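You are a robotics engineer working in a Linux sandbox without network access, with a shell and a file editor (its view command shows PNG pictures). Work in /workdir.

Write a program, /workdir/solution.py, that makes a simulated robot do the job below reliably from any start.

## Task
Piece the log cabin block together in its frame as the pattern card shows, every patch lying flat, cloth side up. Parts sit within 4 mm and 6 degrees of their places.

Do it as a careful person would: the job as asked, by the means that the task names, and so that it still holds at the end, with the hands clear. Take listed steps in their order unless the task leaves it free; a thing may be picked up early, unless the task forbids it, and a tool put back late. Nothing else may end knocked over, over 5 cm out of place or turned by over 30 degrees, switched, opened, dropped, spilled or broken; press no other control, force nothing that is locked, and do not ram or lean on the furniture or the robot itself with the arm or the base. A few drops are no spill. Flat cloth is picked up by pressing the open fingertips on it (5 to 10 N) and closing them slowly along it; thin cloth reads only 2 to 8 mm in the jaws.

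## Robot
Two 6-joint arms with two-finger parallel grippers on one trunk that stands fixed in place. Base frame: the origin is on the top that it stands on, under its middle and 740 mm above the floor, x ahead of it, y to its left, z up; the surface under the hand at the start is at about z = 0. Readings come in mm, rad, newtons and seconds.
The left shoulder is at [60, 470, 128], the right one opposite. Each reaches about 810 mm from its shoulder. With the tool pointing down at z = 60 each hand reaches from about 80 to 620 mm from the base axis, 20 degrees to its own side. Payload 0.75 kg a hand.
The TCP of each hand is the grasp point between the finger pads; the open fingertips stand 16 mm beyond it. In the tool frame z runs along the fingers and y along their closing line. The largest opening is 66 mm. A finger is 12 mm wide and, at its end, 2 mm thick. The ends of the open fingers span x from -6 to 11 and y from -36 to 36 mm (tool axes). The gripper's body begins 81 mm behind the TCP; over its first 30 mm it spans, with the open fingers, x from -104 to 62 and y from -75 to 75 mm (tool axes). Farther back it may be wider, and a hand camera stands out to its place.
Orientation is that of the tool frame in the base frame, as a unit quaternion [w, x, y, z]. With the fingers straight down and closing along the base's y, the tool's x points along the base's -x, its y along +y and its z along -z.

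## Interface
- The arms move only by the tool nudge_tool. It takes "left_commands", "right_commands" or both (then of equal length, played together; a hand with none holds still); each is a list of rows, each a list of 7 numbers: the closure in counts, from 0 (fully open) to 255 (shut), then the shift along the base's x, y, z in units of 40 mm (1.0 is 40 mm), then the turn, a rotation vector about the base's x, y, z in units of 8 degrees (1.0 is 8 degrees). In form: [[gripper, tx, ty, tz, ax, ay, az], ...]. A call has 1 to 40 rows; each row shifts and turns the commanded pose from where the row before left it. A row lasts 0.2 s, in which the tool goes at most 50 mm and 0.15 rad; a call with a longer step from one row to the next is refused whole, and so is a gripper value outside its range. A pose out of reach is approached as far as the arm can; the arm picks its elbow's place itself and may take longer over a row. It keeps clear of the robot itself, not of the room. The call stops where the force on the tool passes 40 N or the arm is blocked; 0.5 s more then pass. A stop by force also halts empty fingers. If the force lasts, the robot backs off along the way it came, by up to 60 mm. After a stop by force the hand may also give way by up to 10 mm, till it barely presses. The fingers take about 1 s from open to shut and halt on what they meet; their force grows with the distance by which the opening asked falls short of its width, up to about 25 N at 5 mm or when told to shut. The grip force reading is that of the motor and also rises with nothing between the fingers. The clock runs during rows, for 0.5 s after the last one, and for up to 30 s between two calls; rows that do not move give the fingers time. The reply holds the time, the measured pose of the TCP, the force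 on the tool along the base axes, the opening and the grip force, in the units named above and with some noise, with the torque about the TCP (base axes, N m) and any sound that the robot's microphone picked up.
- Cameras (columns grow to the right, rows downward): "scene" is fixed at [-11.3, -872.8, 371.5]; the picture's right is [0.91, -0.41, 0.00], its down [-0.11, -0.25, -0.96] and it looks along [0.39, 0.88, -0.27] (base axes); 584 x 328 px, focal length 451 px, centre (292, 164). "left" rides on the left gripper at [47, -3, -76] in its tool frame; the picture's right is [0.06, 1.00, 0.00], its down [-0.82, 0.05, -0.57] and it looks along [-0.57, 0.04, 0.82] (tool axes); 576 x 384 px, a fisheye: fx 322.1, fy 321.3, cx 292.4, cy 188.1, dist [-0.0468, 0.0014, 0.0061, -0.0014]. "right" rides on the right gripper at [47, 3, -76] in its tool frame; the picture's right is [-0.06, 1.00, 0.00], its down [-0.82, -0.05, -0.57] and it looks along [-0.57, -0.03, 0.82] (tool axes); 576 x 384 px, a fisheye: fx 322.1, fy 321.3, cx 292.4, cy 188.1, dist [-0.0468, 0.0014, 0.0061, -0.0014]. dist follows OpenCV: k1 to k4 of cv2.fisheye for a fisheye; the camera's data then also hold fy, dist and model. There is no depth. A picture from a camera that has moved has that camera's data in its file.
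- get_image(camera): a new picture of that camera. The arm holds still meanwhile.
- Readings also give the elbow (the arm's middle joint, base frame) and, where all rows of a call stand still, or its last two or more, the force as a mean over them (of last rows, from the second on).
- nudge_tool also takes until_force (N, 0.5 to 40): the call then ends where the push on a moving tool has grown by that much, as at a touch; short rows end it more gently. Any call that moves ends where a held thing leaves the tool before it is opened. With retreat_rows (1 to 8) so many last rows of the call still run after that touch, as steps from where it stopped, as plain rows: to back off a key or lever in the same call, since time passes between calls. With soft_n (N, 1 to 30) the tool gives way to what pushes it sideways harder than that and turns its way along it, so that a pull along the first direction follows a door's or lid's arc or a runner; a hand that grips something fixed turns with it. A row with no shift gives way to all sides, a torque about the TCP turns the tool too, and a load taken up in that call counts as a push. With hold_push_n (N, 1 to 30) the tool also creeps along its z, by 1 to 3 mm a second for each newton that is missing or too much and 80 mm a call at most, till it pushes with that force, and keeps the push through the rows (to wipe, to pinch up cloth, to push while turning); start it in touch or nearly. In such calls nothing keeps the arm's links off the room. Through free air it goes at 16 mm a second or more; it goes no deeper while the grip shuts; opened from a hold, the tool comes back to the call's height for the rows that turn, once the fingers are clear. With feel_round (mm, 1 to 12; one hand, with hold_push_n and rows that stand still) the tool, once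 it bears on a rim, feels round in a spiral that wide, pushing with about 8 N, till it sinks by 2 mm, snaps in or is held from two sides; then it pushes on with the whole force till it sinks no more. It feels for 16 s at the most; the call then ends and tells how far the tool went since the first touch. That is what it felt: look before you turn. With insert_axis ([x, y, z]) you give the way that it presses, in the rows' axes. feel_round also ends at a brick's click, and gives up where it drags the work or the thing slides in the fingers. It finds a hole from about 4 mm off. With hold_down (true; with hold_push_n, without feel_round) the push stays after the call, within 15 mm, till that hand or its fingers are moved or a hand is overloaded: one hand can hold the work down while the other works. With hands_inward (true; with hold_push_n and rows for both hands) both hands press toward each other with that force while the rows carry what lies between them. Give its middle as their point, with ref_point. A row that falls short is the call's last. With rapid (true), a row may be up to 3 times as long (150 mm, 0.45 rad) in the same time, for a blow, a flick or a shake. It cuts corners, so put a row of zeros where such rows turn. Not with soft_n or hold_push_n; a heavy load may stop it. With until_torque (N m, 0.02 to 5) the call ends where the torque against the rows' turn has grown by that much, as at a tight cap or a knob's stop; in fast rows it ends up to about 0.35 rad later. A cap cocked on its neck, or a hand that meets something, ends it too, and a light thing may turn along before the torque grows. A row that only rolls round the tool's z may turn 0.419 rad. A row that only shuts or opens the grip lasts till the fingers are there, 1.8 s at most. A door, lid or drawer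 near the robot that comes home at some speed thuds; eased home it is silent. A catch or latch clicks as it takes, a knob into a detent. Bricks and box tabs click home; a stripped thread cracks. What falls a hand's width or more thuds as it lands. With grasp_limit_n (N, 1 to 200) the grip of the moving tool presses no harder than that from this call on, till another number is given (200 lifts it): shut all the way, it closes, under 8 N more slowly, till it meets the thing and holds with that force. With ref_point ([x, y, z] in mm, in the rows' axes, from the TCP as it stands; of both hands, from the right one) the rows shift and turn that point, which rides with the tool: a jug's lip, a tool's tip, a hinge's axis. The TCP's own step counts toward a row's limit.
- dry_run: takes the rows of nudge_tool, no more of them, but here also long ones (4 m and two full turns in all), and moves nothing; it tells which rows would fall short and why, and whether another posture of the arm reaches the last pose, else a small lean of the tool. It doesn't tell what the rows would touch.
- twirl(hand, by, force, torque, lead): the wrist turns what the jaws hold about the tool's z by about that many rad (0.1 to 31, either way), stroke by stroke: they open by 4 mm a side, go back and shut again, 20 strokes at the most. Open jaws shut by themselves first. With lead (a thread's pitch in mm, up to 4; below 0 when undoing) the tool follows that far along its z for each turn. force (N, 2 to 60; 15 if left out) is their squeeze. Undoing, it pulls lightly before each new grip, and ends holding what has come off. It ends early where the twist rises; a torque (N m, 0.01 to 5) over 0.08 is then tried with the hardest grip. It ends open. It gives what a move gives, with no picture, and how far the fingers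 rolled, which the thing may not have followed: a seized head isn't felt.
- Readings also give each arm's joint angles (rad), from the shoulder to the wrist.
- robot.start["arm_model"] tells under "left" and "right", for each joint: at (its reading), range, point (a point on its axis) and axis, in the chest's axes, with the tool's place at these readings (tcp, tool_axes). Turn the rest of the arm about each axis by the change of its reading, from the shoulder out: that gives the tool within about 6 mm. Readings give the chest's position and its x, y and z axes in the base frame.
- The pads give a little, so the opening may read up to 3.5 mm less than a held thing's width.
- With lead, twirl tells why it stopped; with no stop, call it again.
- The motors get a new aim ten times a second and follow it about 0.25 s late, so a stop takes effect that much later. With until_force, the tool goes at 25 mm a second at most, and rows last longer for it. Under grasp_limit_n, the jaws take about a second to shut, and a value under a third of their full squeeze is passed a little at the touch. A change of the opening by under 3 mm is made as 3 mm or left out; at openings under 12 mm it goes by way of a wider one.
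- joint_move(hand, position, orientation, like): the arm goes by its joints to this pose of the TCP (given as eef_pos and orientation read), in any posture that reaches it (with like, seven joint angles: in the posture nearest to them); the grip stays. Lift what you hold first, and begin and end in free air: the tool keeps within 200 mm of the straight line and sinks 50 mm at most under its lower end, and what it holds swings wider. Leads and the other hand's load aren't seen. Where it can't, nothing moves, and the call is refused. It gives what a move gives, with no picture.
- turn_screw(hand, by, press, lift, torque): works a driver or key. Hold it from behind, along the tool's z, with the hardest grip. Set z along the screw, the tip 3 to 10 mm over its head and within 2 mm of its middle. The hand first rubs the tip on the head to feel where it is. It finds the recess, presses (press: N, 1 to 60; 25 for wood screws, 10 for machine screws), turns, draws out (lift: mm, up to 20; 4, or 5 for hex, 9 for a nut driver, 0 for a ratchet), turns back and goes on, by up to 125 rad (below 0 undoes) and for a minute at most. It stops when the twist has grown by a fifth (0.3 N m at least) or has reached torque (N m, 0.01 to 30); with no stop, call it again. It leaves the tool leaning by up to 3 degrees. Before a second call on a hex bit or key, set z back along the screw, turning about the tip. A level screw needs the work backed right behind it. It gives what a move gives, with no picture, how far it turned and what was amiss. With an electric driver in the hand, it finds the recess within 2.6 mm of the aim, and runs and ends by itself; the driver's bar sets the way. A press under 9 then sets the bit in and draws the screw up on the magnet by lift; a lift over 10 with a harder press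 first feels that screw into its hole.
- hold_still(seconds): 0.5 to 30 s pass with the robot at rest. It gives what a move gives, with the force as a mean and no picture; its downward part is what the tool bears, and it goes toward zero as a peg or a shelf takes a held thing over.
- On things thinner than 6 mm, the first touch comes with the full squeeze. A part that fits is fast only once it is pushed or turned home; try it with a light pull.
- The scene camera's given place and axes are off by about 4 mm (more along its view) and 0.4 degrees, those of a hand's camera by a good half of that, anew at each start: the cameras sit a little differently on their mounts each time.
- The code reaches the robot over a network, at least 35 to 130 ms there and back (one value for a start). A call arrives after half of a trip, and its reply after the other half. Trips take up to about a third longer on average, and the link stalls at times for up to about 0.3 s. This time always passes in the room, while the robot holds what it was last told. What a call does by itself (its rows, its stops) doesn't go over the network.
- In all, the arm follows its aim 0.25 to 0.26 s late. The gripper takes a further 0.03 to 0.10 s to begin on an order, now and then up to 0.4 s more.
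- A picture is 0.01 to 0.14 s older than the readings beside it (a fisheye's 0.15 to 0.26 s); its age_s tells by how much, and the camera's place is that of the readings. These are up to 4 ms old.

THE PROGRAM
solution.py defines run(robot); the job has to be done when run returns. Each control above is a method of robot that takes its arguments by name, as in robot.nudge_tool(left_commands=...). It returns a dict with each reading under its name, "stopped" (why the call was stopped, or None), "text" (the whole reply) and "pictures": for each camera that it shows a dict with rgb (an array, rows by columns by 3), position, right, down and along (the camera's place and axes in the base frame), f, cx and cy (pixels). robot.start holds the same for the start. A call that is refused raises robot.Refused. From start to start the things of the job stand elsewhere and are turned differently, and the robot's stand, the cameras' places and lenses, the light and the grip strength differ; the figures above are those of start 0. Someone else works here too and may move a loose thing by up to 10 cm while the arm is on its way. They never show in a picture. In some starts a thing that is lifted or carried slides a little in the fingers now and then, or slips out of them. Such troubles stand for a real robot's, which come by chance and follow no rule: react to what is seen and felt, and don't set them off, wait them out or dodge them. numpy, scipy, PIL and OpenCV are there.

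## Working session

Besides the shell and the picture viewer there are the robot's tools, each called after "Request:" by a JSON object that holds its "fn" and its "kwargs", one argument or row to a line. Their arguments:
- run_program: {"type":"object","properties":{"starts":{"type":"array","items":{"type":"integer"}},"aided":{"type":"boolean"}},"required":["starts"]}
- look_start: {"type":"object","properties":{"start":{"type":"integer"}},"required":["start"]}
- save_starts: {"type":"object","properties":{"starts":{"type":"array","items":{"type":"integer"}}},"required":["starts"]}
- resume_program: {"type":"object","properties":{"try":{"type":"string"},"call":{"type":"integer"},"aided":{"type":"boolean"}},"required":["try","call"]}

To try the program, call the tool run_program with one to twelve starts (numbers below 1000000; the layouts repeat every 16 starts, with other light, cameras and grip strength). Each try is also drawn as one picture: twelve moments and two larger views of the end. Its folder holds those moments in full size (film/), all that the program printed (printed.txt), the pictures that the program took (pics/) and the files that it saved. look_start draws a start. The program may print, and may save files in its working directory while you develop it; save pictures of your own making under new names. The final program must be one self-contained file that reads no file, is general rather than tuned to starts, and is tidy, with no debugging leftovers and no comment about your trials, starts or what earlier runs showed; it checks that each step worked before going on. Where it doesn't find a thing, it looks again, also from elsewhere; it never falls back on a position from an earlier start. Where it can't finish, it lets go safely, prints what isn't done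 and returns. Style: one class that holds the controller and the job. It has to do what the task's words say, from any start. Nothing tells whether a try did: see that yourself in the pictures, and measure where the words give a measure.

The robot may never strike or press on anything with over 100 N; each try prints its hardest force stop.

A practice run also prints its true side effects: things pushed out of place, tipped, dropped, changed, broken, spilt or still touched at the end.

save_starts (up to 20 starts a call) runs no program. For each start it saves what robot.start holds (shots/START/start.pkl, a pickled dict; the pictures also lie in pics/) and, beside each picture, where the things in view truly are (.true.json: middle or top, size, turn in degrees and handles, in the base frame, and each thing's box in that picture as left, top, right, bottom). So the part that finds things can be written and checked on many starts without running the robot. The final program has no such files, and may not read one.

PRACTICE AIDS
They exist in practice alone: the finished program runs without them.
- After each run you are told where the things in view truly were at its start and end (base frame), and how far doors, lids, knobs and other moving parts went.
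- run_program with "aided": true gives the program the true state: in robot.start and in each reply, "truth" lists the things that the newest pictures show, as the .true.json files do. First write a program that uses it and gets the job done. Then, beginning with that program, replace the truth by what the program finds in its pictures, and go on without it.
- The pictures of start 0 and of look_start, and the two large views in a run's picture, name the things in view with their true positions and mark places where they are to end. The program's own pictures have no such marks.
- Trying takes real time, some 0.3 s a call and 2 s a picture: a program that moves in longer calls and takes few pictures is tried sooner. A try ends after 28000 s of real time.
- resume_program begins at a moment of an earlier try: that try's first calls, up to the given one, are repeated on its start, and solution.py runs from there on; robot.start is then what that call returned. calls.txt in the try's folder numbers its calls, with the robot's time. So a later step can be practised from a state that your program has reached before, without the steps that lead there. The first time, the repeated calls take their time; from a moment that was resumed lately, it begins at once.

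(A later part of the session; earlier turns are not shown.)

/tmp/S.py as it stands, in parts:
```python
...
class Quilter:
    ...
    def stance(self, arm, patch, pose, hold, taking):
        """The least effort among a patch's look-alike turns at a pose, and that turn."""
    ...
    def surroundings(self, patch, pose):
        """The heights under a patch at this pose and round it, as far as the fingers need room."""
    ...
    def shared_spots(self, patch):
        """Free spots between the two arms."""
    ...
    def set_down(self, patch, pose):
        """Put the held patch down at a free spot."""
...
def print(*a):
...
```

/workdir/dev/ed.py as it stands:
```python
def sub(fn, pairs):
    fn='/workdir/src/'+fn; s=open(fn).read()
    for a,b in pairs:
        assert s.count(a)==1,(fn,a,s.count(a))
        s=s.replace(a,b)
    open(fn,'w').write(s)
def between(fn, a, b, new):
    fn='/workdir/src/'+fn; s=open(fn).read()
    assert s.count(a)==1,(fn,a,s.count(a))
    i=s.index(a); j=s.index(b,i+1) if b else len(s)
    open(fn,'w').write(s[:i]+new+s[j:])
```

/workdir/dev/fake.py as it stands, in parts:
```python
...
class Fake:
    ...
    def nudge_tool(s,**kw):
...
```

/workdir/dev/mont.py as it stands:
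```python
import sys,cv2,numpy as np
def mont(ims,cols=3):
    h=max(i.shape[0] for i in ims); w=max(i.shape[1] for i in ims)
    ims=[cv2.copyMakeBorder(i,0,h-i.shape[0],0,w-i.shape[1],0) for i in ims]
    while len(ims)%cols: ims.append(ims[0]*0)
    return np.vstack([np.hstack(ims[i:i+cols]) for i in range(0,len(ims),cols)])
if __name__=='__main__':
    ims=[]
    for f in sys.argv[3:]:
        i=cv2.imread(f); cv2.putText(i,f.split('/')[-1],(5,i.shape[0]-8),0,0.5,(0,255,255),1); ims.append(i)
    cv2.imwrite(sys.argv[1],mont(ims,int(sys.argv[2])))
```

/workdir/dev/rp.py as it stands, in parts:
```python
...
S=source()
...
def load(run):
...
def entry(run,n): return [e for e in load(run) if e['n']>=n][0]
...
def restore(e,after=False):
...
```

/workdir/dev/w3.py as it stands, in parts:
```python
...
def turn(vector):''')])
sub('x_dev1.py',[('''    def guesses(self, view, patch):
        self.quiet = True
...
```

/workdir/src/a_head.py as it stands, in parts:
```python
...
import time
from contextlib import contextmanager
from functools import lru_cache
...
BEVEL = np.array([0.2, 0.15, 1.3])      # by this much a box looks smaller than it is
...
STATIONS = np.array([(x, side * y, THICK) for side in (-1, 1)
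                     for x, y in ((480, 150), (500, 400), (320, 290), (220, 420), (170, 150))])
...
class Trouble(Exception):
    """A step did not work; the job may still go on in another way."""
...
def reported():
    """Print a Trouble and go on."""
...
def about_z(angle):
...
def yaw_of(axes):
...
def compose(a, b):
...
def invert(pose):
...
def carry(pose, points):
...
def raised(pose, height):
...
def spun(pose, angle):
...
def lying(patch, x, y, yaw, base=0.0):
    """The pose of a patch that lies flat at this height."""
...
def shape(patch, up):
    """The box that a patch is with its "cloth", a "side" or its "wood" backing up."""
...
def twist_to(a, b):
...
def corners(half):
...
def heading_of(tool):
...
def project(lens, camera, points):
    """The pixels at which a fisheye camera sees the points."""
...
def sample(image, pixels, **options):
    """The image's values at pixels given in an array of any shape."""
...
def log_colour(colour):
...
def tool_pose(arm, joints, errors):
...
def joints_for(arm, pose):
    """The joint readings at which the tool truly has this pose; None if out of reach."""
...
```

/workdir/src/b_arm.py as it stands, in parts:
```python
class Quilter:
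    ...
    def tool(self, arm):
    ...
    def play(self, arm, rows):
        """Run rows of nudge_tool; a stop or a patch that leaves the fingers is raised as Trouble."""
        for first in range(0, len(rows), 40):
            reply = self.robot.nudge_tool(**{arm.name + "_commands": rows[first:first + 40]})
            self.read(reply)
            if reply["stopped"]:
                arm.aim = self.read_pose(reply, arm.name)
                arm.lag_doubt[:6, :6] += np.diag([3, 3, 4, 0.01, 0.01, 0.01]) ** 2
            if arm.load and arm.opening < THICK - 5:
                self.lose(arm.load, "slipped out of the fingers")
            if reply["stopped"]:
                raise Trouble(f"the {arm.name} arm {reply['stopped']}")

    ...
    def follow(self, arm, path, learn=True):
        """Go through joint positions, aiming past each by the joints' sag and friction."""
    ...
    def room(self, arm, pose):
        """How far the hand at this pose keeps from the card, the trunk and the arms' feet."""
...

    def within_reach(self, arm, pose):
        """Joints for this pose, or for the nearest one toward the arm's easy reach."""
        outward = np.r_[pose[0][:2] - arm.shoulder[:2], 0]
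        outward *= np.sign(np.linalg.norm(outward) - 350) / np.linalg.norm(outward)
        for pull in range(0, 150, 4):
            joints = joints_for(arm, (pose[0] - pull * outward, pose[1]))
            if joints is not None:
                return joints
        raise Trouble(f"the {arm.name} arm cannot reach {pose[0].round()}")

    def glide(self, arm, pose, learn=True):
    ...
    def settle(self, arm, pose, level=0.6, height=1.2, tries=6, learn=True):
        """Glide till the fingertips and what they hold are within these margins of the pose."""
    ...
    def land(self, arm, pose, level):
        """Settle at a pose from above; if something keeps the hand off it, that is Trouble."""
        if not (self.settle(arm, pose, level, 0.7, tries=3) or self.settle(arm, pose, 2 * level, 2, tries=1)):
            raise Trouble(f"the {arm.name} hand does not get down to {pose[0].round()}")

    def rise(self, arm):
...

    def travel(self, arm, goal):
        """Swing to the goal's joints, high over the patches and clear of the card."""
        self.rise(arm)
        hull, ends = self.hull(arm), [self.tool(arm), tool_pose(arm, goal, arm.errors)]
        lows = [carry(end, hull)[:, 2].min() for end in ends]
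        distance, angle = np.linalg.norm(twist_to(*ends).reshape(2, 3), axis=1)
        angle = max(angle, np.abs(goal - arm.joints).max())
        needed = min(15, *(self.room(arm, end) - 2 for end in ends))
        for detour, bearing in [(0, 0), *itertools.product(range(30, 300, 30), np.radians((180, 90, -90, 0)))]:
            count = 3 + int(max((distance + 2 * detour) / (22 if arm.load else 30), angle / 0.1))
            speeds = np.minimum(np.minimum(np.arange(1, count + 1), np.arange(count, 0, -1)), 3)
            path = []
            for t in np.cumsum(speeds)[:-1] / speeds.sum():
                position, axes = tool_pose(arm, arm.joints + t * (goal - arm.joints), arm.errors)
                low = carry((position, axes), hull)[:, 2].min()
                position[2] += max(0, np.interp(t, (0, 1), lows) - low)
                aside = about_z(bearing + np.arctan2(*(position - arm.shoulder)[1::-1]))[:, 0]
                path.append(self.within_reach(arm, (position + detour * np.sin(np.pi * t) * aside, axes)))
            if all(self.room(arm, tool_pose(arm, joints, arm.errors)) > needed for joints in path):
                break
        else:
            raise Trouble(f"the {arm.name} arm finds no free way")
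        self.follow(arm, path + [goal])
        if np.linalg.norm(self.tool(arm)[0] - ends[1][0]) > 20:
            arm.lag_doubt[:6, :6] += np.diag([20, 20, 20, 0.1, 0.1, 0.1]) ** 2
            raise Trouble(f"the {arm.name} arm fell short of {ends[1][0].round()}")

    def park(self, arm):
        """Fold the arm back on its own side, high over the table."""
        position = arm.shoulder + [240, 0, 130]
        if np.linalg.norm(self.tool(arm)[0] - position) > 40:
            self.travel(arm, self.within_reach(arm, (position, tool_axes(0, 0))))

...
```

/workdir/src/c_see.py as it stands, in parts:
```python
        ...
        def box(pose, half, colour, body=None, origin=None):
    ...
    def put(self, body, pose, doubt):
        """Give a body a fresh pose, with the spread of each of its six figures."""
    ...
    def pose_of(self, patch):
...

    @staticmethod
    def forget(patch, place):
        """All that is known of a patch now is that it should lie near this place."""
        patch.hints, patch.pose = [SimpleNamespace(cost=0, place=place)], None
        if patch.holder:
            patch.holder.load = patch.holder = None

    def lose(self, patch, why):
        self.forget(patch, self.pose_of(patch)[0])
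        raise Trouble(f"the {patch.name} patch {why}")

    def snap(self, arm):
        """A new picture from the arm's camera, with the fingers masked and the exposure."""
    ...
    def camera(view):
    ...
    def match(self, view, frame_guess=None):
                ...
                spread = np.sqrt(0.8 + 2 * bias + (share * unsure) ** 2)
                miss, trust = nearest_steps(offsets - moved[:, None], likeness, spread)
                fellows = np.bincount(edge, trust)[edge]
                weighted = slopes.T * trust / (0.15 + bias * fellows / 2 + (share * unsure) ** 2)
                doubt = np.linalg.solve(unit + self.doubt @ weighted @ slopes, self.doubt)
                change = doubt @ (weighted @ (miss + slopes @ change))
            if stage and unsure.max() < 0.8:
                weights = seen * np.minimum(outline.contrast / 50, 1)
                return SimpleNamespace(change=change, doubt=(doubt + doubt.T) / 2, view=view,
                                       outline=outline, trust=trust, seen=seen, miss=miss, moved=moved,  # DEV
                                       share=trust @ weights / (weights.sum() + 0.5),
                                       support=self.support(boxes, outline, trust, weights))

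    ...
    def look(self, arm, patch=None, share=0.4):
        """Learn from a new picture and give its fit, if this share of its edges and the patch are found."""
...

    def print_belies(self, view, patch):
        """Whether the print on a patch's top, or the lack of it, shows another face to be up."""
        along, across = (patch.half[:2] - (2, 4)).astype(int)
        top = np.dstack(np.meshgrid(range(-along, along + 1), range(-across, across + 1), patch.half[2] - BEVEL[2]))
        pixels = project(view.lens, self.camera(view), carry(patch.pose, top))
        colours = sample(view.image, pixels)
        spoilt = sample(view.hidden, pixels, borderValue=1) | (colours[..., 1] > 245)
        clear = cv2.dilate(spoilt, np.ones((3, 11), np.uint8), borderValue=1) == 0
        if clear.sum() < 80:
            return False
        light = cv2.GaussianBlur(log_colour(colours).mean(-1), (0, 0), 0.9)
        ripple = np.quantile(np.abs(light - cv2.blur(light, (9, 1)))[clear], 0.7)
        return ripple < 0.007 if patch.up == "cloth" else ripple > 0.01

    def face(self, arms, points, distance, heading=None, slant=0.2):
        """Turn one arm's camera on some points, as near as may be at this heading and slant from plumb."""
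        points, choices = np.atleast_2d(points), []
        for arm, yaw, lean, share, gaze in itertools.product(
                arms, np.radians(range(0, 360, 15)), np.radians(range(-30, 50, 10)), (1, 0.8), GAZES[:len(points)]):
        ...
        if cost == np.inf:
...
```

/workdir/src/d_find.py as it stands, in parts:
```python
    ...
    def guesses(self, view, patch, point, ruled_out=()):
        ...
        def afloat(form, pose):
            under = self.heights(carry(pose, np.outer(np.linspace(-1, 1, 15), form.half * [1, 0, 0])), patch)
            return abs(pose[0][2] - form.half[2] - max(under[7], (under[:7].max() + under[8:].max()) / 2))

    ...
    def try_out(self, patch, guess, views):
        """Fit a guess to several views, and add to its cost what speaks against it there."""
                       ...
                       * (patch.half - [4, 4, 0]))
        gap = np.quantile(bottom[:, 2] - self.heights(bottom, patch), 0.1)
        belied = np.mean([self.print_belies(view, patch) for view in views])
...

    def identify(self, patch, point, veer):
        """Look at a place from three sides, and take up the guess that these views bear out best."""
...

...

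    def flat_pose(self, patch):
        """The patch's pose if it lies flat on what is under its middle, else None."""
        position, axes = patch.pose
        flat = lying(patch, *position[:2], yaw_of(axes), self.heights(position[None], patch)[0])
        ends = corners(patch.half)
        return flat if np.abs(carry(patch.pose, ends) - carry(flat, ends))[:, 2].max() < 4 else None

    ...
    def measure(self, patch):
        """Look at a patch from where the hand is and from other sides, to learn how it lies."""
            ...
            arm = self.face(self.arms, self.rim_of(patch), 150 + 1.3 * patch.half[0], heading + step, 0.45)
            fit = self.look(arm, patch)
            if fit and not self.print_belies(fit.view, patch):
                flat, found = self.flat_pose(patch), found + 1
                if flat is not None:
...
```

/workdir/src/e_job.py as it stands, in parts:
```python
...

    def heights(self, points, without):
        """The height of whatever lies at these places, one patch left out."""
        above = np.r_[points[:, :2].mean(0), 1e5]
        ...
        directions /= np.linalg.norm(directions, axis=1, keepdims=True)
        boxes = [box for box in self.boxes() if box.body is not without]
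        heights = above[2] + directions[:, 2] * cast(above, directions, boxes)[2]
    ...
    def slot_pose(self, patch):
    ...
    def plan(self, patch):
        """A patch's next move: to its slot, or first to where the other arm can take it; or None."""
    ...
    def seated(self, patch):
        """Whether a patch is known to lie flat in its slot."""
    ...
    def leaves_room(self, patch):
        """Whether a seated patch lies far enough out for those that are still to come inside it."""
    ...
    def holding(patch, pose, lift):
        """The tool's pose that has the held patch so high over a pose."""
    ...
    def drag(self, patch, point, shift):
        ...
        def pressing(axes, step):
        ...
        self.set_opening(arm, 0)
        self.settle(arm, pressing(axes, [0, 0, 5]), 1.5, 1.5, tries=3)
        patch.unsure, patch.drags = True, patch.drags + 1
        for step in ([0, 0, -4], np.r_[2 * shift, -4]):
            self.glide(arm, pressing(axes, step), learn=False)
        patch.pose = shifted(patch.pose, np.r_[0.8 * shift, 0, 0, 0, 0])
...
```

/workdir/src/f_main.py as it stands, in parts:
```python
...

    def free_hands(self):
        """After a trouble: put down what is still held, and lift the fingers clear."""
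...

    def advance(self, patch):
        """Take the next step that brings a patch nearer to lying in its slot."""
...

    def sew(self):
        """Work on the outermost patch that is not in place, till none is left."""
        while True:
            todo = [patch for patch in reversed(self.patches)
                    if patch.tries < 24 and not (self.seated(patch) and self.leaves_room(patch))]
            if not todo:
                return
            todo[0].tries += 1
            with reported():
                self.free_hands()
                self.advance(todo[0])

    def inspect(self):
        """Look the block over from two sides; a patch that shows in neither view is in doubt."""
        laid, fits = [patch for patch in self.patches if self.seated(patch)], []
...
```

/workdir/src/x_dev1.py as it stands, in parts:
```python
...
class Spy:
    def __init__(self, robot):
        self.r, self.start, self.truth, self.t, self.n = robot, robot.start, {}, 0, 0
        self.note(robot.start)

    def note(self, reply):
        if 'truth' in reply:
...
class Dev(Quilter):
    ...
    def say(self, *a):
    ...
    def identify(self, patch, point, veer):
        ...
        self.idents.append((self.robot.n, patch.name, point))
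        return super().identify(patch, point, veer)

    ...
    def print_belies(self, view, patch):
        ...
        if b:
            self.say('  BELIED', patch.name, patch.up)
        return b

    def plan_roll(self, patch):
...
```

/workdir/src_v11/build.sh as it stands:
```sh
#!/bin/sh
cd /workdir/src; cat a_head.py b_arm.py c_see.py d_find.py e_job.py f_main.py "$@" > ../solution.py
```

```bash
cd /workdir; dev/key.sh 017_start6 50 | grep -v -e 'lay lean' -e '^STOP' | cut -c1-135 | awk '/DRAG brown|MEASURED brown|brown no plan/ {if (c++>8) next} {print}' | head -130
```

```text
  trial T cloth 0.40 -> 0.22 [361. 194.   8.] tilt 0 98998998898 gap -2 bel 0.0
  trial   wood  0.91 -> 0.56 [282. -80.  10.] tilt 9 78867998 gap -9 bel 0.0
[159 #55] MEASURED beige cloth est [361.5 194.4 9 ] yaw 2.8 tilt 0 | true [354, 196, 9] -177 tilt 0
[181 #66] DROP black [282 -96 65] roll 0
PRINT dropped black
[182 #67] IDENTIFY black [282 -96 65] 0
  trial T cloth 0.28 -> 0.30 [286. -96.  20.] tilt 3 75798798858 gap 2 bel 0.0
  trial   wood  0.56 -> 0.66 [321. -74.  24.] tilt 5 66955142336 gap 2 bel 0.0
[231 #79] MEASURED black cloth est [286.7 -96.6 17.2] yaw 90 tilt 0.2 off [4.9 0.3] | true [281, -94, 17] -90 tilt 0
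[231 #79] DRAG black [286.7 -96.65 26.19] [-5.86 -0.21]
[249 #90] MEASURED black cloth est [280.6 -95.8 17.1] yaw 89.4 tilt 0.1 off [-1.3 1.1] | true [276, -94, 17] -90 tilt 0
[308 #123] MEASURED brown cloth est [379.1 -12.2 19.1] yaw 179.8 tilt 1.5 off [-1.2 1.1] | true [373, -10, 17] 180 tilt 0
[367 #159] MEASURED brown cloth est [379.8 -12.2 14.5] yaw 179.7 tilt 3.8 off [-0.5 1 ] | true [374, -9, 17] -180 tilt 0
[367 #159] DRAG brown [380.1 -12.74 23.43] [ 1.47 -1.67]
[394 #173] MEASURED brown cloth est [380 -12.4 14.8] yaw 179.2 tilt 2.1 off [-0.3 0.8] | true [374, -9, 17] -180 tilt 0
[411 #184] DROP brown [381 -14 74] roll 0
PRINT dropped brown
[413 #185] IDENTIFY brown [381 -14 74] 0
  trial T cloth 0.32 -> 0.24 [378. -19.  17.] tilt 1 89988798878 gap -1 bel 0.0
  trial   cloth 0.84 -> 0.79 [382. -27.  28.] tilt 2 8982382337 gap 8 bel 0.0
[457 #194] MEASURED brown cloth est [378.2 -18.7 17.2] yaw 0.6 tilt 0 off [-2 -5.5] | true [372, -17, 17] -179 tilt 0
[457 #194] DRAG brown [378.22 -18.75 26.18] [2.04 6.49]
[476 #205] MEASURED brown cloth est [380.9 -11.6 17.2] yaw -0.1 tilt 0 off [0.7 1.6] | true [375, -9, 17] 180 tilt 0
[476 #205] ==== beige left cost 3 set_down lean 0 [ 4 0 16.7] 46 [166 0 9] 2.1s
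[511 #223] MEASURED beige cloth est [166.1 -0.1 9 ] yaw -89.9 tilt 0 | true [160, 2, 9] 90 tilt 0
[557 #253] MEASURED beige cloth est [ 451 -109.5 17.1] yaw 89.7 tilt 0 off [1.2 2 ] | true [445, -106, 17] 90 tilt 0
[577 #262] DROP orange [ 360 -186 67] roll -0
PRINT dropped orange
[578 #263] IDENTIFY orange [ 360 -186 67] 0
  trial T cloth 0.39 -> 0.29 [ 365. -183.   21.] tilt 27 889848987888 gap 1 bel 0.0
  trial   wood  0.66 -> 0.66 [ 317. -101.   17.] tilt 4 575807480527 gap -3 bel 0.0
[628 #275] MEASURED orange cloth est [ 365.3 -182.9 22.2] yaw 0.9 tilt 28.2 off [-0.2 -1.9] | true [360, -180, 22] 1 tilt 29
[628 #275] DRAG orange [ 365.22 -178.69 30.18] [ 0.21 -0.88]
[650 #288] MEASURED orange cloth est [ 365.1 -184.4 22.2] yaw -0.2 tilt 29.1 off [-0.4 -3.3] | true [360, -181, 22] 0 tilt 29
[690 #312] MEASURED orange cloth est [ 364.8 -182.5 17.1] yaw 0.1 tilt 0 off [-0.8 -1.4] | true [360, -180, 17] 0 tilt 0
[738 #338] MEASURED purple cloth est [309 -96.6 17.1] yaw 89.8 tilt 0 off [-0.9 0.2] | true [304, -94, 17] 90 tilt 0
[758 #348] DROP blue [364 -15 67] roll -0
PRINT dropped blue
[760 #349] IDENTIFY blue [364 -15 67] 0
  trial T cloth 0.10 -> 0.25 [363. -18.  35.] tilt 0 866785688888 gap -1 bel 0.0
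  trial   wood  0.65 -> 0.77 [ 342. -105.    9.] tilt 7 18933806883 gap -10 bel 0.0
[799 #358] MEASURED blue cloth est [362.9 -17.4 35.2] yaw 9.9 tilt 0 off [-17.4 23.6] | true [357, -15, 35] 10 tilt 0
[799 #358] DRAG brown [381.08 -12.01 26.18] [ 2.55 -1.11]
[822 #372] MEASURED brown cloth est [380.8 -12.6 18.1] yaw -0.2 tilt 1.1 off [0.6 0.5] | true [376, -10, 17] -180 tilt 0
[1226 #608] DRAG purple [310.87 -98.02 26.08] [-3.38 -0.99]
[1250 #620] MEASURED purple cloth est [310.5 -98.9 17.3] yaw 88.4 tilt 0 off [ 0.8 -2 ] | true [306, -96, 17] 89 tilt 0
[1250 #620] DRAG purple [310.48 -98.87 26.32] [-3 -0.15]
[1270 #631] MEASURED purple cloth est [309.6 -99.6 17.3] yaw 88.7 tilt 0.1 off [-0.1 -2.7] | true [305, -96, 17] 89 tilt 0
PRINT the blue patch is not where it was
[1276 #633] IDENTIFY blue [364 -18 35] 0
  trial T cloth 0.25 -> 0.56 [377. -41.  35.] tilt 1 588888888858 gap 17 bel 0.0
  trial   wood  0.74 -> 0.84 [382. -70.  12.] tilt 5 3480751552 gap -6 bel 0.0
[1327 #645] MEASURED blue cloth est [377.1 -40.3 35 ] yaw 3.7 tilt 0.2 off [-2.9 0.9] | true [372, -38, 35] 4 tilt 0
[1360 #671] MEASURED blue cloth est [380 -42.8 17.4] yaw -0.1 tilt 0 off [ 0 -1.6] | true [375, -39, 17] 0 tilt 0
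[1360 #671] DRAG blue [380.04 -42.8 26.36] [-0.02 1.68]
[1380 #682] MEASURED blue cloth est [381.2 -39.4 17.4] yaw -0.3 tilt 0 off [1.1 1.7] | true [376, -36, 17] 0 tilt 0
[1399 #693] DROP white [ 364 -197 72] roll -0
PRINT dropped white
[1400 #694] IDENTIFY white [ 364 -197 72] 0
  trial T cloth 0.54 -> 0.41 [ 393. -237.   22.] tilt 16 889899980486 gap 1 bel 0.0
  trial   wood  0.53 -> 0.58 [ 343. -116.   20.] tilt 10 285817280778 gap -1 bel 0.0
[1452 #706] MEASURED white cloth est [ 392.3 -237.8 23.4] yaw 60.2 tilt 15.2 | true [388, -235, 23] -120 tilt 16
[1489 #732] MEASURED white cloth est [ 423.1 -112 17.4] yaw 89.5 tilt 0 off [ 1.4 -0.6] | true [418, -109, 17] -90 tilt 0
[1489 #732] ==== pink left cost 3.1 set_down lean 0 [ 4 0 16.7] 46 [166 0 9] 2.3s
[1533 #752] MEASURED pink cloth est [165.6 1.7 9 ] yaw -90 tilt 0 | true [160, 3, 9] -90 tilt 0
[1555 #762] DROP pink [284 -90 66] roll 0
PRINT dropped pink
[1557 #763] IDENTIFY pink [284 -90 66] 0
  trial T cloth 0.28 -> 0.21 [281. -90.  35.] tilt 6 988998986899 gap -1 bel 0.0
  trial   wood  0.93 -> 0.79 [ 367. -149.   16.] tilt 7 71778037056 gap -4 bel 0.0
[1595 #772] MEASURED pink cloth est [281 -89.4 35.3] yaw 40.5 tilt 0 | true [276, -87, 35] -139 tilt 0
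[1595 #772] ==== black no plan
[1595 #772] DRAG black [281.02 -95.62 26.34] [ 0.54 -2.79]
PRINT the right arm stopped in row 3 (right hand): the force on the tool passed its limit at 48 N (the readings are from after the stop
[1626 #786] MEASURED black cloth est [281.4 -95.9 18.8] yaw 89.8 tilt 1.1 off [-0.5 0.7] | true [276, -93, 17] -90 tilt 0
[1626 #786] ==== black no plan
[1626 #786] DRAG black [281.21 -95.82 27.76] [ 0.59 -1.93]
PRINT the right arm stopped in row 3 (right hand): the force on the tool passed its limit at 46 N (the readings are from after the stop
[1658 #801] MEASURED black cloth est [281.4 -96.2 17.1] yaw 90.3 tilt 0.9 off [-0.4 0.5] | true [277, -93, 17] -90 tilt 0
[1658 #801] ==== black no plan
[1658 #801] DRAG black [281.29 -96.15 26.13] [ 0.27 -2.65]
PRINT the right arm stopped in row 3 (right hand): the force on the tool passed its limit at 44 N (the readings are from after the stop
[1684 #814] MEASURED black cloth est [281.3 -97.2 18.1] yaw 90.1 tilt 1.3 off [-0.6 -0.6] | true [277, -93, 17] -90 tilt 0
[1684 #814] ==== black no plan
[1684 #814] DRAG black [281.1 -97.28 27.07] [ 0.59 -2.37]
PRINT the right arm stopped in row 3 (right hand): the force on the tool passed its limit at 40 N (the readings are from after the stop
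[1713 #828] MEASURED black cloth est [281.4 -96.3 18.6] yaw 90.1 tilt 0.9 off [-0.5 0.3] | true [277, -93, 17] -90 tilt 0
[1713 #828] ==== black no plan
[1713 #828] DRAG black [281.32 -96.44 27.65] [ 1.14 -4.34]
PRINT the right arm stopped in row 3 (right hand): the force on the tool passed its limit at 42 N (the readings are from after the stop
[1737 #841] MEASURED black cloth est [281.9 -96.1 17.3] yaw 89.7 tilt 4.9 off [-0 0.6] | true [278, -93, 17] -90 tilt 0
[1737 #841] ==== black no plan
[1737 #841] DRAG black [281.09 -96.13 26.26] [ 0.48 -2.86]
PRINT the right arm stopped in row 3 (right hand): the force on the tool passed its limit at 41 N (the readings are from after the stop
[1767 #855] MEASURED black cloth est [282.1 -94.6 17.6] yaw 90.3 tilt 1.1 off [0.1 2.1] | true [279, -93, 17] -90 tilt 0
[1767 #855] ==== black no plan
[1767 #855] DRAG black [282.04 -94.4 26.59] [ 1.71 -1.98]
[1800 #871] MEASURED black cloth est [282.1 -96 17.1] yaw 89.9 tilt 3.6 off [0.1 0.6] | true [278, -93, 17] -90 tilt 0
[1800 #871] DRAG black [281.48 -96.05 26.07] [ 0.12 -2.85]
[1823 #884] MEASURED black cloth est [282.1 -98 17.7] yaw 89.9 tilt 3.6 off [ 0.2 -1.3] | true [278, -94, 17] -90 tilt 0
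[1823 #884] ==== black no plan
[1823 #884] DRAG black [281.59 -98.14 26.66] [ 0.07 -1.29]
[1852 #898] MEASURED black cloth est [282.4 -96.9 18.9] yaw 90.2 tilt 1.2 off [ 0.5 -0.3] | true [278, -94, 17] -90 tilt 0
[1852 #898] DRAG black [282.23 -97.01 27.92] [-0.46 -2.72]
[1873 #911] MEASURED black cloth est [281.4 -97.8 17.9] yaw 90 tilt 15.5 off [-0.5 -1.1] | true [277, -95, 17] -90 tilt 0
[1873 #911] ==== black no plan
[1873 #911] DRAG black [279.03 -97.77 26.57] [ 2.59 -1.11]
[1902 #925] MEASURED black cloth est [282.6 -96.8 18 ] yaw 89.9 tilt 0.6 off [ 0.6 -0.1] | true [278, -94, 17] -90 tilt 0
[1902 #925] DRAG black [282.64 -96.76 26.97] [ 3.1 -0.21]
[1931 #939] MEASURED black cloth est [283.8 -96.1 18 ] yaw 89.8 tilt 0.2 off [1.9 0.6] | true [279, -93, 17] -90 tilt 0
[1931 #939] ==== black no plan
[1931 #939] DRAG black [283.86 -96.13 27.05] [ 1.88 -4.69]
[1956 #952] MEASURED black cloth est [283.6 -98.3 18.2] yaw 90.1 tilt 1.6 off [ 1.6 -1.6] | true [279, -94, 17] -90 tilt 0
[1956 #952] DRAG black [283.38 -98.42 27.24] [-1.38 -1.78]
[1984 #966] MEASURED black cloth est [283.5 -97.2 18.8] yaw 90.6 tilt 4 off [ 1.5 -0.5] | true [279, -95, 17] -90 tilt 0
[1984 #966] ==== black no plan
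[1984 #966] DRAG black [282.88 -97.22 27.73] [-1.21 -1.71]
[2006 #979] MEASURED black cloth est [282.4 -97.5 17.5] yaw 90.4 tilt 2 off [ 0.5 -0.7] | true [279, -95, 17] -90 tilt 0
PRINT the pink patch is not where it was
[2013 #981] IDENTIFY pink [281 -88 35] 0
  trial T cloth 0.28 -> 0.19 [300. -50.  36.] tilt 2 899987899989 gap 0 bel 0.0
  trial   wood  0.85 -> 0.91 [ 368. -145.   16.] tilt 5 54262023234 gap -2 bel 0.0
[2052 #990] MEASURED pink cloth est [299.6 -49.8 35.4] yaw 25.3 tilt 0 | true [295, -47, 35] -154 tilt 0
[2089 #1012] MEASURED pink cloth est [ 366.2 -154.8 17.4] yaw 0 tilt 0 off [ 0.4 -1.8] | true [362, -152, 17] -180 tilt 0
[2130 #1035] MEASURED teal cloth est [339.7 -97.2 17.4] yaw 89.9 tilt 0 off [ 1.7 -0.3] | true [335, -94, 17] -90 tilt 0
[2130 #1035] DRAG teal [339.69 -97.23 26.44] [-0.84 0.3 ]
[2152 #1047] MEASURED teal cloth est [340.1 -96.9 17.5] yaw 89.9 tilt 0 off [2.1 0 ] | true [335, -94, 17] -90 tilt 0
[2152 #1047] DRAG teal [340.06 -96.91 26.45] [-0.98 -0.01]
[2169 #1058] MEASURED teal cloth est [340.4 -96.2 17.4] yaw 90 tilt 0 off [2.4 0.8] | true [336, -93, 17] -90 tilt 0
[2209 #1083] MEASURED green cloth est [382.9 -67.3 17.5] yaw 0.2 tilt 0 off [2.8 1.8] | true [378, -64, 17] -180 tilt 0
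```

```bash
cd /workdir/dev; cat > y4.py <<'EOF'
from rp import *
import collections
R=collections.defaultdict(list)
def ripple(q,view,patch):
    along, across = (patch.half[:2] - (2, 4)).astype(int)
    if patch.up=='side': across=3
    top = np.dstack(np.meshgrid(range(-along, along + 1), range(-across, across + 1), patch.half[2] - S.BEVEL[2]))
    pixels = S.project(view.lens, q.camera(view), S.carry(patch.pose, top))
    colours = S.sample(view.image, pixels)
    spoilt = S.sample(view.hidden, pixels, borderValue=1) | (colours[..., 1] > 245)
    clear = cv2.dilate(spoilt, np.ones((3, 11), np.uint8), borderValue=1) == 0
    if clear.sum() < 80: return None
    light = cv2.GaussianBlur(S.log_colour(colours).mean(-1), (0, 0), 0.9)
    return np.quantile(np.abs(light - cv2.blur(light, (9, 1)))[clear], 0.7), colours[clear].mean()
for run in ['17.2','17.6','16.6','16.3','16.1','12.5','12.1','12.6','13.5','13.8']:
    L=load(run); cnt=collections.Counter()
    for e in L:
        if 'after' not in e or e['state']['frame'].pose is None: continue
        cand=[]
        for p in e['state']['patches']:
            pose=e['after']['poses'][p.name]; t=e['truth'].get(p.name)
            if pose is None or p.holder or not t: continue
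            up=getattr(p,'up','cloth'); tu='cloth' if t['tilt']<35 else 'wood' if t['tilt']>145 else 'side'
            if up!=tu or np.linalg.norm(pose[0]-t['centre'])>9 or (up=='cloth' and cnt[p.name]>=8): continue
            cand.append(p.name)
        if not cand: continue
        q,v=restore(e,True)
        for n in cand:
            p=q.P[n]; d=np.linalg.norm(q.camera(v)[0]-p.pose[0])
            if d>240+p.half[0]*1.3 or d<150: continue
            r=ripple(q,v,p)
            if r: R[n,p.up].append(r); cnt[n]+=p.up=='cloth'
for k in sorted(R,key=lambda k:(k[1],k[0])):
    a=np.array(R[k]); print(k,len(a),'level %.0f'%a[:,1].mean(),(np.quantile(a[:,0],[0,.1,.5,.9,1])*1000).round(1))
EOF
time python3 y4.py
```

```text
('beige', 'cloth') 53 level 153 [ 7.9 11.7 17.5 23.2 73.8]
('black', 'cloth') 60 level 63 [ 13.3  35.3  68.3  89.5 108.5]
('blue', 'cloth') 47 level 92 [12.1 24.2 44.3 51.1 55.5]
('brown', 'cloth') 66 level 75 [ 7.1 21.6 29.5 36.3 47.2]
('cream', 'cloth') 26 level 171 [11.9 14.  16.3 19.3 56.7]
('green', 'cloth') 44 level 82 [27.8 53.4 72.1 81.9 88.8]
('orange', 'cloth') 51 level 140 [ 14.9  23.4  46.   57.9 114.6]
('pink', 'cloth') 39 level 158 [ 4.   8.1 12.7 16.7 19.3]
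('purple', 'cloth') 48 level 97 [17.  24.7 30.8 39.6 64.6]
('red', 'cloth') 37 level 86 [ 7.6 39.4 62.5 73.8 79.9]
('teal', 'cloth') 50 level 90 [ 9.9 32.7 41.  52.9 74.5]
('white', 'cloth') 46 level 197 [ 7.3  9.2 19.3 24.3 39.2]
('yellow', 'cloth') 42 level 135 [16.4 19.6 27.1 30.7 36.4]
('beige', 'side') 8 level 126 [1.5 1.6 1.9 3.6 4.1]
('black', 'side') 25 level 44 [ 2.7  3.7  7.4 12.2 13.7]
('orange', 'side') 3 level 118 [6.7 7.  8.  8.3 8.4]
('purple', 'side') 3 level 62 [7.2 7.2 7.2 8.8 9.1]
('white', 'side') 5 level 191 [3.1 3.5 4.3 4.3 4.3]
('yellow', 'side') 4 level 101 [ 2.2  2.5  3.5 10.3 13. ]
('black', 'wood') 3 level 168 [1.6 1.6 1.8 1.8 1.8]
('blue', 'wood') 2 level 151 [2.7 2.7 3.1 3.4 3.5]
('cream', 'wood') 4 level 106 [ 3.8  4.1  4.8 18.5 24.4]
('purple', 'wood') 5 level 127 [3.7 4.  4.5 5.3 5.4]
('white', 'wood') 6 level 186 [3.4 3.5 3.8 4.2 4.4]
real	0m31.198s
user	0m29.896s
sys	0m1.011s
```

```bash
cd /workdir/dev; cat > y2.py <<'EOF'
from ed import *
sub('b_arm.py',[('''    def within_reach(self, arm, pose):
        """Joints for this pose, or for the nearest one toward the arm's easy reach."""
        outward = np.r_[pose[0][:2] - arm.shoulder[:2], 0]
        outward *= np.sign(np.linalg.norm(outward) - 350) / np.linalg.norm(outward)
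        for pull in range(0, 150, 4):
            joints = joints_for(arm, (pose[0] - pull * outward, pose[1]))
            if joints is not None:
                return joints
        raise Trouble(f"the {arm.name} arm cannot reach {pose[0].round()}")
''','''    @staticmethod
    def within_reach(arm, pose):
        """Joints for this pose, or for the nearest one toward the arm's easy reach."""
        outward = np.r_[pose[0][:2] - arm.shoulder[:2], 0]
        outward *= np.sign(np.linalg.norm(outward) - 350) / np.linalg.norm(outward)
        for pull in range(0, 150, 4):
            joints = joints_for(arm, (pose[0] - pull * outward, pose[1]))
            if joints is not None:
                return joints
        raise Trouble(f"the {arm.name} arm cannot reach {pose[0].round()}")
'''),
('''self.settle(arm, pose, level, 0.7, tries=3) or self.settle(arm, pose, 2 * level, 2, tries=1)''','''self.settle(arm, pose, level, 0.7, tries=3) or self.settle(arm, pose, 2 * level, 2.2, tries=2)''')])
between('b_arm.py','    def travel(self','    def park(self','''    def route(self, arm, goal):
        """A way to the goal's joints that is no lower than its ends, with a detour where room is short."""
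        hull, ends = self.hull(arm), [self.tool(arm), tool_pose(arm, goal, arm.errors)]
        lows = [carry(end, hull)[:, 2].min() for end in ends]
        distance, angle = np.linalg.norm(twist_to(*ends).reshape(2, 3), axis=1)
        angle = max(angle, np.abs(goal - arm.joints).max())
        needed = min(15, *(self.room(arm, end) - 2 for end in ends))
        for detour, bearing in [(0, 0), *itertools.product(range(30, 300, 30), np.radians((180, 90, -90, 0)))]:
            count = 3 + int(max((distance + 2 * detour) / (22 if arm.load else 30), angle / 0.1))
            speeds = np.minimum(np.minimum(np.arange(1, count + 1), np.arange(count, 0, -1)), 3)
            path = []
            with suppress(Trouble):
                for t in np.cumsum(speeds)[:-1] / speeds.sum():
                    position, axes = tool_pose(arm, arm.joints + t * (goal - arm.joints), arm.errors)
                    low = carry((position, axes), hull)[:, 2].min()
                    position[2] += max(0, np.interp(t, (0, 1), lows) - low)
                    aside = about_z(bearing + np.arctan2(*(position - arm.shoulder)[1::-1]))[:, 0]
                    path.append(self.within_reach(arm, (position + detour * np.sin(np.pi * t) * aside, axes)))
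                if all(self.room(arm, tool_pose(arm, joints, arm.errors)) > needed for joints in path):
                    return path + [goal]
        raise Trouble(f"the {arm.name} arm finds no free way")

    def travel(self, arm, goal):
        """Swing to the goal's joints, high over the patches and clear of the card."""
        self.rise(arm)
        self.follow(arm, self.route(arm, goal))
        position = tool_pose(arm, goal, arm.errors)[0]
        if np.linalg.norm(self.tool(arm)[0] - position) > 20:
            arm.lag_doubt[:6, :6] += np.diag([20, 20, 20, 0.1, 0.1, 0.1]) ** 2
            raise Trouble(f"the {arm.name} arm fell short of {position.round()}")

''')
sub('a_head.py',[('import contextmanager','import contextmanager, suppress')])
between('c_see.py','    def print_belies(','    def face(self','''    def print_belies(self, view, patch):
        """Whether the print on a patch's top, or the lack of it, shows another face to be up."""
        along, across = (patch.half[:2] - (2, 5.5)).astype(int)
        top = np.dstack(np.meshgrid(range(-along, along + 1), range(-across, across + 1), patch.half[2] - BEVEL[2]))
        pixels = project(view.lens, self.camera(view), carry(patch.pose, top))
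        colours = sample(view.image, pixels)
        spoilt = sample(view.hidden, pixels, borderValue=1) | (colours[..., 1] > 245)
        clear = cv2.dilate(spoilt, np.ones((3, 11), np.uint8), borderValue=1) == 0
        if clear.sum() < 60:
            return False
        light = cv2.GaussianBlur(colours.mean(-1), (0, 0), 0.9)
        ripple = np.quantile(np.abs(light - cv2.blur(light, (9, 1)))[clear], 0.7)
        return ripple < 1.0 if patch.up == "cloth" else ripple > 1.5

''')
sub('c_see.py',[('''        patch.hints, patch.pose = [SimpleNamespace(cost=0, place=place)], None''','''        patch.hints, patch.pose = [SimpleNamespace(cost=0, place=place)], None''')])
sub('e_job.py',[('''    def heights(self, points, without):
        """The height of whatever lies at these places, one patch left out."""''','''    def heights(self, points, without, level=np.inf):
        """The height of whatever lies at these places, but for one patch and what lies above its level."""'''),
('''if box.body is not without]''','''if box.body is not without and box.pose[0][2] < level + 5]'''),
('''        self.settle(arm, pressing(axes, [0, 0, 5]), 1.5, 1.5, tries=3)
        patch.unsure, patch.drags = True, patch.drags + 1
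''','''        patch.unsure, patch.drags = True, patch.drags + 1
        self.land(arm, pressing(axes, [0, 0, 5]), 1.5)
''')])
sub('d_find.py',[('''form.half * [1, 0, 0])), patch)''','''form.half * [1, 0, 0])), patch, pose[0][2])'''),
('self.heights(bottom, patch), 0.1)','self.heights(bottom, patch, patch.pose[0][2]), 0.1)'),
('''self.heights(position[None], patch)[0])
        ends = corners(patch.half)
        return flat if np.abs(carry(patch.pose, ends) - carry(flat, ends))[:, 2].max() < 4 else None''',
'''self.heights(position[None], patch, position[2])[0])
        lifts = (carry(patch.pose, corners(patch.half)) - carry(flat, corners(patch.half)))[:, 2]
        return flat if lifts.min() > -8 and lifts.max() < 4.5 else None'''),
('''            fit = self.look(arm, patch)
            if fit and not self.print_belies(fit.view, patch):
''','''            if self.look(arm, patch):
''')])
between('d_find.py','    def identify(self','    def flat_pose(self','''    def identify(self, patch, point, veer, limit):
        """Look at a place from three sides, and take up the guess that these views bear out best."""
        views = [self.snap(self.face(self.arms, point, 220 + patch.half[0], veer + step, 0.35))
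                 for step in (-2.1, 0, 2.1)]
        trials = [self.try_out(patch, SimpleNamespace(cost=0.5, up="cloth", pose=self.slot_pose(patch)), views)]
        for view in views:
            guesses = self.guesses(view, patch, point)
            guesses += self.guesses(view, patch, point, [guesses[0].pose])
            trials += [self.try_out(patch, guess, views) for guess in guesses if guess.cost < 1.4]
            views = views[1:] + views[:1]
        best = min(trials, key=by_cost)
        if best.cost < limit:
            vars(patch).update(shape(patch, best.up))
            self.put(patch, spun(best.pose, np.pi * (best.pose[1][:, 0] @ patch.roll_axis < 0)), 0)
            with reported():
                self.measure(patch)
        return patch.pose is not None

    def find(self, patch):
        """Search for a patch where it was or seemed to be, then all over the table; then again, less strictly."""
        hints = sorted(patch.hints, key=by_cost)[:2]
        for veer, limit in ((0.0, 0.5), (1.0, 0.65)):
            for hint in hints:
                if self.identify(patch, hint.place, veer, limit):
                    return
            for station in STATIONS:
                view = self.snap(self.face(self.arms, station, 380, 2 * veer or None))
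                guess = self.guesses(view, patch, station)[0]
                if guess.cost < 2 * limit and self.identify(patch, guess.pose[0], veer, limit):
                    return
        patch.hints, patch.tries = hints, patch.tries + 8
        raise Trouble(f"the {patch.name} patch is not found")

''')
sub('c_see.py',[(', view=view,',',')])
between('f_main.py','    def sew(self','    def inspect(self','''    def sew(self):
        """Work till no patch is left: first on one that is lost or lies on others, else on the outermost."""
        while True:
            todo = [patch for patch in reversed(self.patches)
                    if patch.tries < 24 and not (self.seated(patch) and self.leaves_room(patch))]
            if not todo:
                return
            patch = max(todo, key=lambda patch: np.inf if patch.pose is None else max(self.pose_of(patch)[0][2], 22))
            patch.tries += 1
            with reported():
                self.free_hands()
                self.advance(patch)

''')
sub('x_dev1.py',[('''    def identify(self, patch, point, veer):''','''    def identify(self, patch, point, veer, limit):'''),('identify(patch, point, veer)','identify(patch, point, veer, limit)'),
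('''        if b:
            self.say('  BELIED', patch.name, patch.up)
''','')])
EOF
python3 y2.py; cd ../src; ./build.sh x_dev1.py x_run6.py; cd ../dev; python3 y3.py 17.2:black:67,69,71 17.2:purple:394,396,398 16.1:beige:173,176,178
cat > y5.py <<'EOF'
from rp import *
e=entry('17.3',1027); q,v=restore(e,True); p=q.P['green']; arm=q.arms[1]
m=q.plan(p); tool=S.compose(S.spun(p.pose,m.spin),m.hold.pose); print(m.cost,m.finish.__name__, np.degrees(S.heading_of(tool)))
p.pose=S.invert(m.hold.pose); p.holder=arm; arm.load=p
arm.joints=q.within_reach(arm,S.raised(tool,55)); goal=q.within_reach(arm,q.holding(p,m.goal,47))
print(arm.joints,goal)
for j in q.route(arm,goal): t=S.tool_pose(arm,j,arm.errors); print(t[0].round(),np.degrees(S.heading_of(t)).round(),round(q.room(arm,t)),j)
EOF
python3 y5.py
```

```text
black [300.  37.  28.] -54.0 85
    T side  0.44 -> 0.33 [298.  37.  28.] tilt 6 887887868887 gap 1 bel 0.0
    T side  0.40 -> 0.37 [299.  38.  28.] tilt 3 888618788787 gap 1 bel 0.0
    T side  0.57 -> 0.42 [298.  37.  29.] tilt 5 878688861878 gap 2 bel 0.0
    T side  1.40 -> 0.67 [299.  38.  28.] tilt 3 888618788787 gap 1 bel 0.0
      wood  0.52 -> 0.67 [436.   5.   8.] tilt 3 919890980 gap -10 bel 0.0
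      wood  0.52 -> 0.67 [436.   5.   8.] tilt 3 919890980 gap -10 bel 0.0
      wood  0.71 -> 0.78 [353.   6.  24.] tilt 4 6787040615 gap 6 bel 0.0
      wood  0.71 -> 0.78 [353.   6.  24.] tilt 4 6787040615 gap 6 bel 0.0
    T cloth 0.48 -> 0.87 [302.  39.  23.] tilt 30 675623522365 gap -1 bel 0.7
   13 trials 15s
purple [339. 248.  14.] 120.0 90
    T side  0.25 -> 0.28 [341. 250.  15.] tilt 3 786878898288 gap 0 bel 0.0
    T side  0.21 -> 0.28 [341. 250.  14.] tilt 5 788984985848 gap 0 bel 0.0
    T side  0.26 -> 0.30 [342. 250.  14.] tilt 7 879848486889 gap 0 bel 0.0
    T side  1.25 -> 0.58 [341. 250.  15.] tilt 3 786878898288 gap 0 bel 0.0
    T side  1.21 -> 0.58 [341. 250.  14.] tilt 5 788984985848 gap 0 bel 0.0
    T side  1.26 -> 0.60 [342. 250.  14.] tilt 7 879848486889 gap 0 bel 0.0
      wood  0.95 -> 0.76 [327. 241.   7.] tilt 29 847544664465 gap -6 bel 0.0
      wood  0.95 -> 0.76 [327. 241.   7.] tilt 29 847544664465 gap -6 bel 0.0
      wood  1.11 -> 0.83 [341.  22.  24.] tilt 19 508608 gap -1 bel 0.0
   13 trials 14s
beige [412. -92.  27.] -84.0 7
    T cloth 0.62 -> 0.30 [413. -92.  26.] tilt 8 9988899879 gap 0 bel 0.0
      wood  0.47 -> 0.61 [ 450. -109.    7.] tilt 6 848783918489 gap -11 bel 0.0
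      wood  0.37 -> 0.62 [ 448. -115.   12.] tilt 13 848985087307 gap -9 bel 0.0
      wood  0.63 -> 0.64 [ 447. -110.    6.] tilt 1 75966787586 gap -12 bel 0.0
      side  0.55 -> 0.67 [ 443. -106.   21.] tilt 12 659374173585 gap -6 bel 0.0
      side  0.50 -> 0.72 [ 450. -118.   17.] tilt 6 769964177471 gap -12 bel 0.0
      cloth 0.47 -> 0.72 [ 442. -120.   28.] tilt 21 747864546466 gap 2 bel 0.7
      side  0.72 -> 0.79 [ 438. -109.    3.] tilt 10 579858975598 gap -20 bel 0.0
      side  0.73 -> 0.80 [ 449. -106.    7.] tilt 5 6597548557 gap -15 bel 0.0
   18 trials 15s
5.508300787581874 lay -58.946467271062936
[0.25 0.96 0.52 0.04 1.7  1.27] [ 1.06  0.95  0.55 -0.12  1.62 -2.1 ]Traceback (most recent call last):
  File "/workdir/dev/y5.py", line 7, in <module>
    for j in q.route(arm,goal): t=S.tool_pose(arm,j,arm.errors); print(t[0].round(),np.degrees(S.heading_of(t)).round(),round(q.room(arm,t)),j)
             ~~~~~~~^^^^^^^^^^
  File "/tmp/S.py", line 588, in route
    raise Trouble(f"the {arm.name} arm finds no free way")
S.Trouble: the right arm finds no free way
```

```bash
cd /workdir/dev; cat > y2.py <<'EOF'
from ed import *
between('b_arm.py','    def route(self','    def travel(self','''    def route(self, arm, goal):
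        """A way to the goal's joints that is no lower than its ends, with a detour where room is short."""
        hull, ends = self.hull(arm), [self.tool(arm), tool_pose(arm, goal, arm.errors)]
        lows = [carry(end, hull)[:, 2].min() for end in ends]
        distance, angle = np.linalg.norm(twist_to(*ends).reshape(2, 3), axis=1)
        stride, angle = 22 if arm.load else 30, max(angle, np.abs(goal - arm.joints).max())
        swing = max(distance, stride * angle / 0.1, 1)
        needed = min(15, *(self.room(arm, end) - 2 for end in ends))
        for detour, bearing in [(0, 0), *itertools.product(range(30, 300, 30), np.radians((180, 90, -90, 0)))]:
            legs = np.cumsum([0, detour, swing, detour])
            count = 3 + int(legs[-1] / stride)
            speeds = np.minimum(np.minimum(np.arange(1, count + 1), np.arange(count, 0, -1)), 3)
            path = []
            with suppress(Trouble):
                for gone in legs[-1] * np.cumsum(speeds)[:-1] / speeds.sum():
                    t, out = np.interp(gone, legs, (0, 0, 1, 1)), np.interp(gone, legs, (0, detour, detour, 0))
                    position, axes = tool_pose(arm, arm.joints + t * (goal - arm.joints), arm.errors)
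                    low = carry((position, axes), hull)[:, 2].min()
                    position[2] += max(0, np.interp(t, (0, 1), lows) - low)
                    aside = about_z(bearing + np.arctan2(*(position - arm.shoulder)[1::-1]))[:, 0]
                    path.append(self.within_reach(arm, (position + out * aside, axes)))
                if all(self.room(arm, tool_pose(arm, joints, arm.errors)) > needed for joints in path):
                    return path + [goal]
        raise Trouble(f"the {arm.name} arm finds no free way")

''')
EOF
python3 y2.py; python3 y5.py
```

```text
5.508300787581874 lay -58.946467271062936
[0.25 0.96 0.52 0.04 1.7  1.27] [ 1.06  0.95  0.55 -0.12  1.62 -2.1 ]
[ 604. -321.   81.] -59.0 15 [0.25 0.89 0.64 0.04 1.64 1.27]
[ 590. -325.   81.] -59.0 20 [0.25 0.8  0.82 0.04 1.56 1.26]
[ 569. -331.   81.] -59.0 26 [0.25 0.69 1.02 0.04 1.47 1.26]
[ 548. -336.   81.] -59.0 33 [0.25 0.6  1.18 0.04 1.4  1.25]
[ 527. -342.   81.] -59.0 40 [0.25 0.52 1.32 0.04 1.34 1.24]
[ 522. -333.   81.] -53.0 51 [0.27 0.51 1.33 0.04 1.33 1.15]
[ 519. -323.   81.] -45.0 39 [0.3  0.51 1.33 0.03 1.33 1.06]
[ 516. -313.   82.] -38.0 37 [0.32 0.51 1.33 0.03 1.33 0.96]
[ 513. -302.   82.] -31.0 41 [0.34 0.51 1.33 0.02 1.33 0.86]
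[ 510. -292.   82.] -24.0 41 [0.37 0.51 1.33 0.02 1.33 0.76]
[ 506. -282.   82.] -17.0 39 [0.39 0.51 1.33 0.01 1.33 0.66]
[ 502. -272.   83.] -10.0 24 [0.42 0.51 1.33 0.01 1.33 0.57]
[ 498. -262.   83.] -3.0 30 [0.44 0.51 1.32 0.   1.33 0.47]
[ 493. -253.   83.] 4.0 33 [ 0.46  0.51  1.32 -0.    1.33  0.37]
[ 488. -243.   83.] 11.0 38 [ 0.49  0.51  1.32 -0.01  1.32  0.27]
[ 484. -233.   84.] 18.0 44 [ 0.51  0.51  1.32 -0.01  1.32  0.17]
[ 478. -224.   84.] 25.0 52 [ 0.54  0.51  1.32 -0.02  1.32  0.08]
[ 473. -214.   84.] 32.0 61 [ 0.56  0.51  1.32 -0.02  1.32 -0.02]
[ 468. -205.   84.] 39.0 72 [ 0.58  0.51  1.32 -0.03  1.32 -0.12]
[ 462. -196.   84.] 46.0 83 [ 0.61  0.51  1.32 -0.03  1.31 -0.22]
[ 456. -187.   84.] 53.0 86 [ 0.63  0.51  1.32 -0.04  1.31 -0.32]
[ 450. -178.   84.] 60.0 91 [ 0.66  0.51  1.33 -0.04  1.31 -0.41]
[ 444. -169.   84.] 67.0 96 [ 0.68  0.51  1.33 -0.05  1.31 -0.51]
[ 437. -160.   84.] 75.0 101 [ 0.7   0.51  1.33 -0.05  1.31 -0.61]
[ 430. -152.   84.] 82.0 107 [ 0.73  0.51  1.33 -0.05  1.3  -0.71]
[ 423. -143.   84.] 89.0 114 [ 0.75  0.51  1.33 -0.06  1.3  -0.81]
[ 416. -135.   84.] 96.0 120 [ 0.78  0.51  1.33 -0.06  1.3  -0.9 ]
[ 409. -127.   84.] 103.0 126 [ 0.8   0.51  1.33 -0.07  1.3  -1.  ]
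[ 401. -119.   83.] 110.0 133 [ 0.82  0.51  1.33 -0.07  1.29 -1.1 ]
[ 394. -111.   83.] 117.0 140 [ 0.85  0.51  1.33 -0.08  1.29 -1.2 ]
[ 386. -104.   83.] 124.0 148 [ 0.87  0.51  1.33 -0.08  1.29 -1.3 ]
[378. -96.  83.] 131.0 153 [ 0.9   0.51  1.33 -0.09  1.29 -1.39]
[370. -89.  83.] 138.0 160 [ 0.92  0.51  1.33 -0.09  1.28 -1.49]
[361. -82.  82.] 145.0 166 [ 0.95  0.51  1.33 -0.1   1.28 -1.59]
[353. -75.  82.] 152.0 173 [ 0.97  0.51  1.33 -0.1   1.28 -1.69]
[344. -68.  82.] 159.0 176 [ 0.99  0.51  1.33 -0.11  1.28 -1.79]
[335. -62.  81.] 166.0 167 [ 1.02  0.51  1.33 -0.11  1.27 -1.88]
[326. -55.  81.] 174.0 156 [ 1.04  0.51  1.33 -0.12  1.27 -1.98]
[319. -48.  81.] 180.0 146 [ 1.06  0.52  1.32 -0.12  1.27 -2.07]
[331. -29.  81.] 180.0 156 [ 1.06  0.6   1.19 -0.12  1.33 -2.08]
[342. -11.  81.] 180.0 168 [ 1.06  0.69  1.03 -0.12  1.4  -2.08]
[354.   8.  81.] 180.0 177 [ 1.06  0.8   0.83 -0.12  1.48 -2.09]
[362.  21.  81.] 180.0 170 [ 1.06  0.89  0.66 -0.12  1.56 -2.1 ]
[365.  27.  81.] 180.0 167 [ 1.06  0.95  0.55 -0.12  1.62 -2.1 ]
```

```bash
cd /workdir/dev; cat > y2.py <<'EOF'
from ed import *
between('f_main.py','    def free_hands(self','    def advance(self','''    def put_aside(self, patch):
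        """Put a held patch down at a free spot, or failing that where it is."""
        arm, hold = patch.holder, SimpleNamespace(pose=invert(patch.pose))
        spots = [(*self.stance(arm, patch, spot, hold, False), spot) for spot in self.shared_spots(patch)]
        strain, spin, spot = min(spots, key=lambda option: option[0], default=(np.inf, 0, None))
        if strain < np.inf:
            with reported():
                self.set_down(patch, spun(spot, spin))
        if patch.holder:
            position, axes = self.pose_of(patch)
            base = self.surroundings(patch, (position, axes)).max()
            self.set_down(patch, lying(patch, *position[:2], yaw_of(axes), base))

    def free_hands(self):
        """After a trouble: put down what is still held, and lift the fingers clear."""
        for arm in self.arms:
            if arm.load:
                self.put_aside(arm.load)
            self.rise(arm)

''')
sub('b_arm.py',[('''            reply = self.robot.nudge_tool(**{arm.name + "_commands": rows[first:first + 40]})
''','''            try:
                reply = self.robot.nudge_tool(**{arm.name + "_commands": rows[first:first + 40]})
            except self.robot.Refused as refusal:
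                raise Trouble(f"the {arm.name} arm's move is refused: {refusal}") from None
''')])
sub('x_dev1.py',[('''        self.note(robot.start)
''','''        self.note(robot.start)
        self.Refused = robot.Refused
''')])
EOF
python3 y2.py; cd ../src; ./build.sh x_dev1.py x_run6.py
```

```text
(no output)
```

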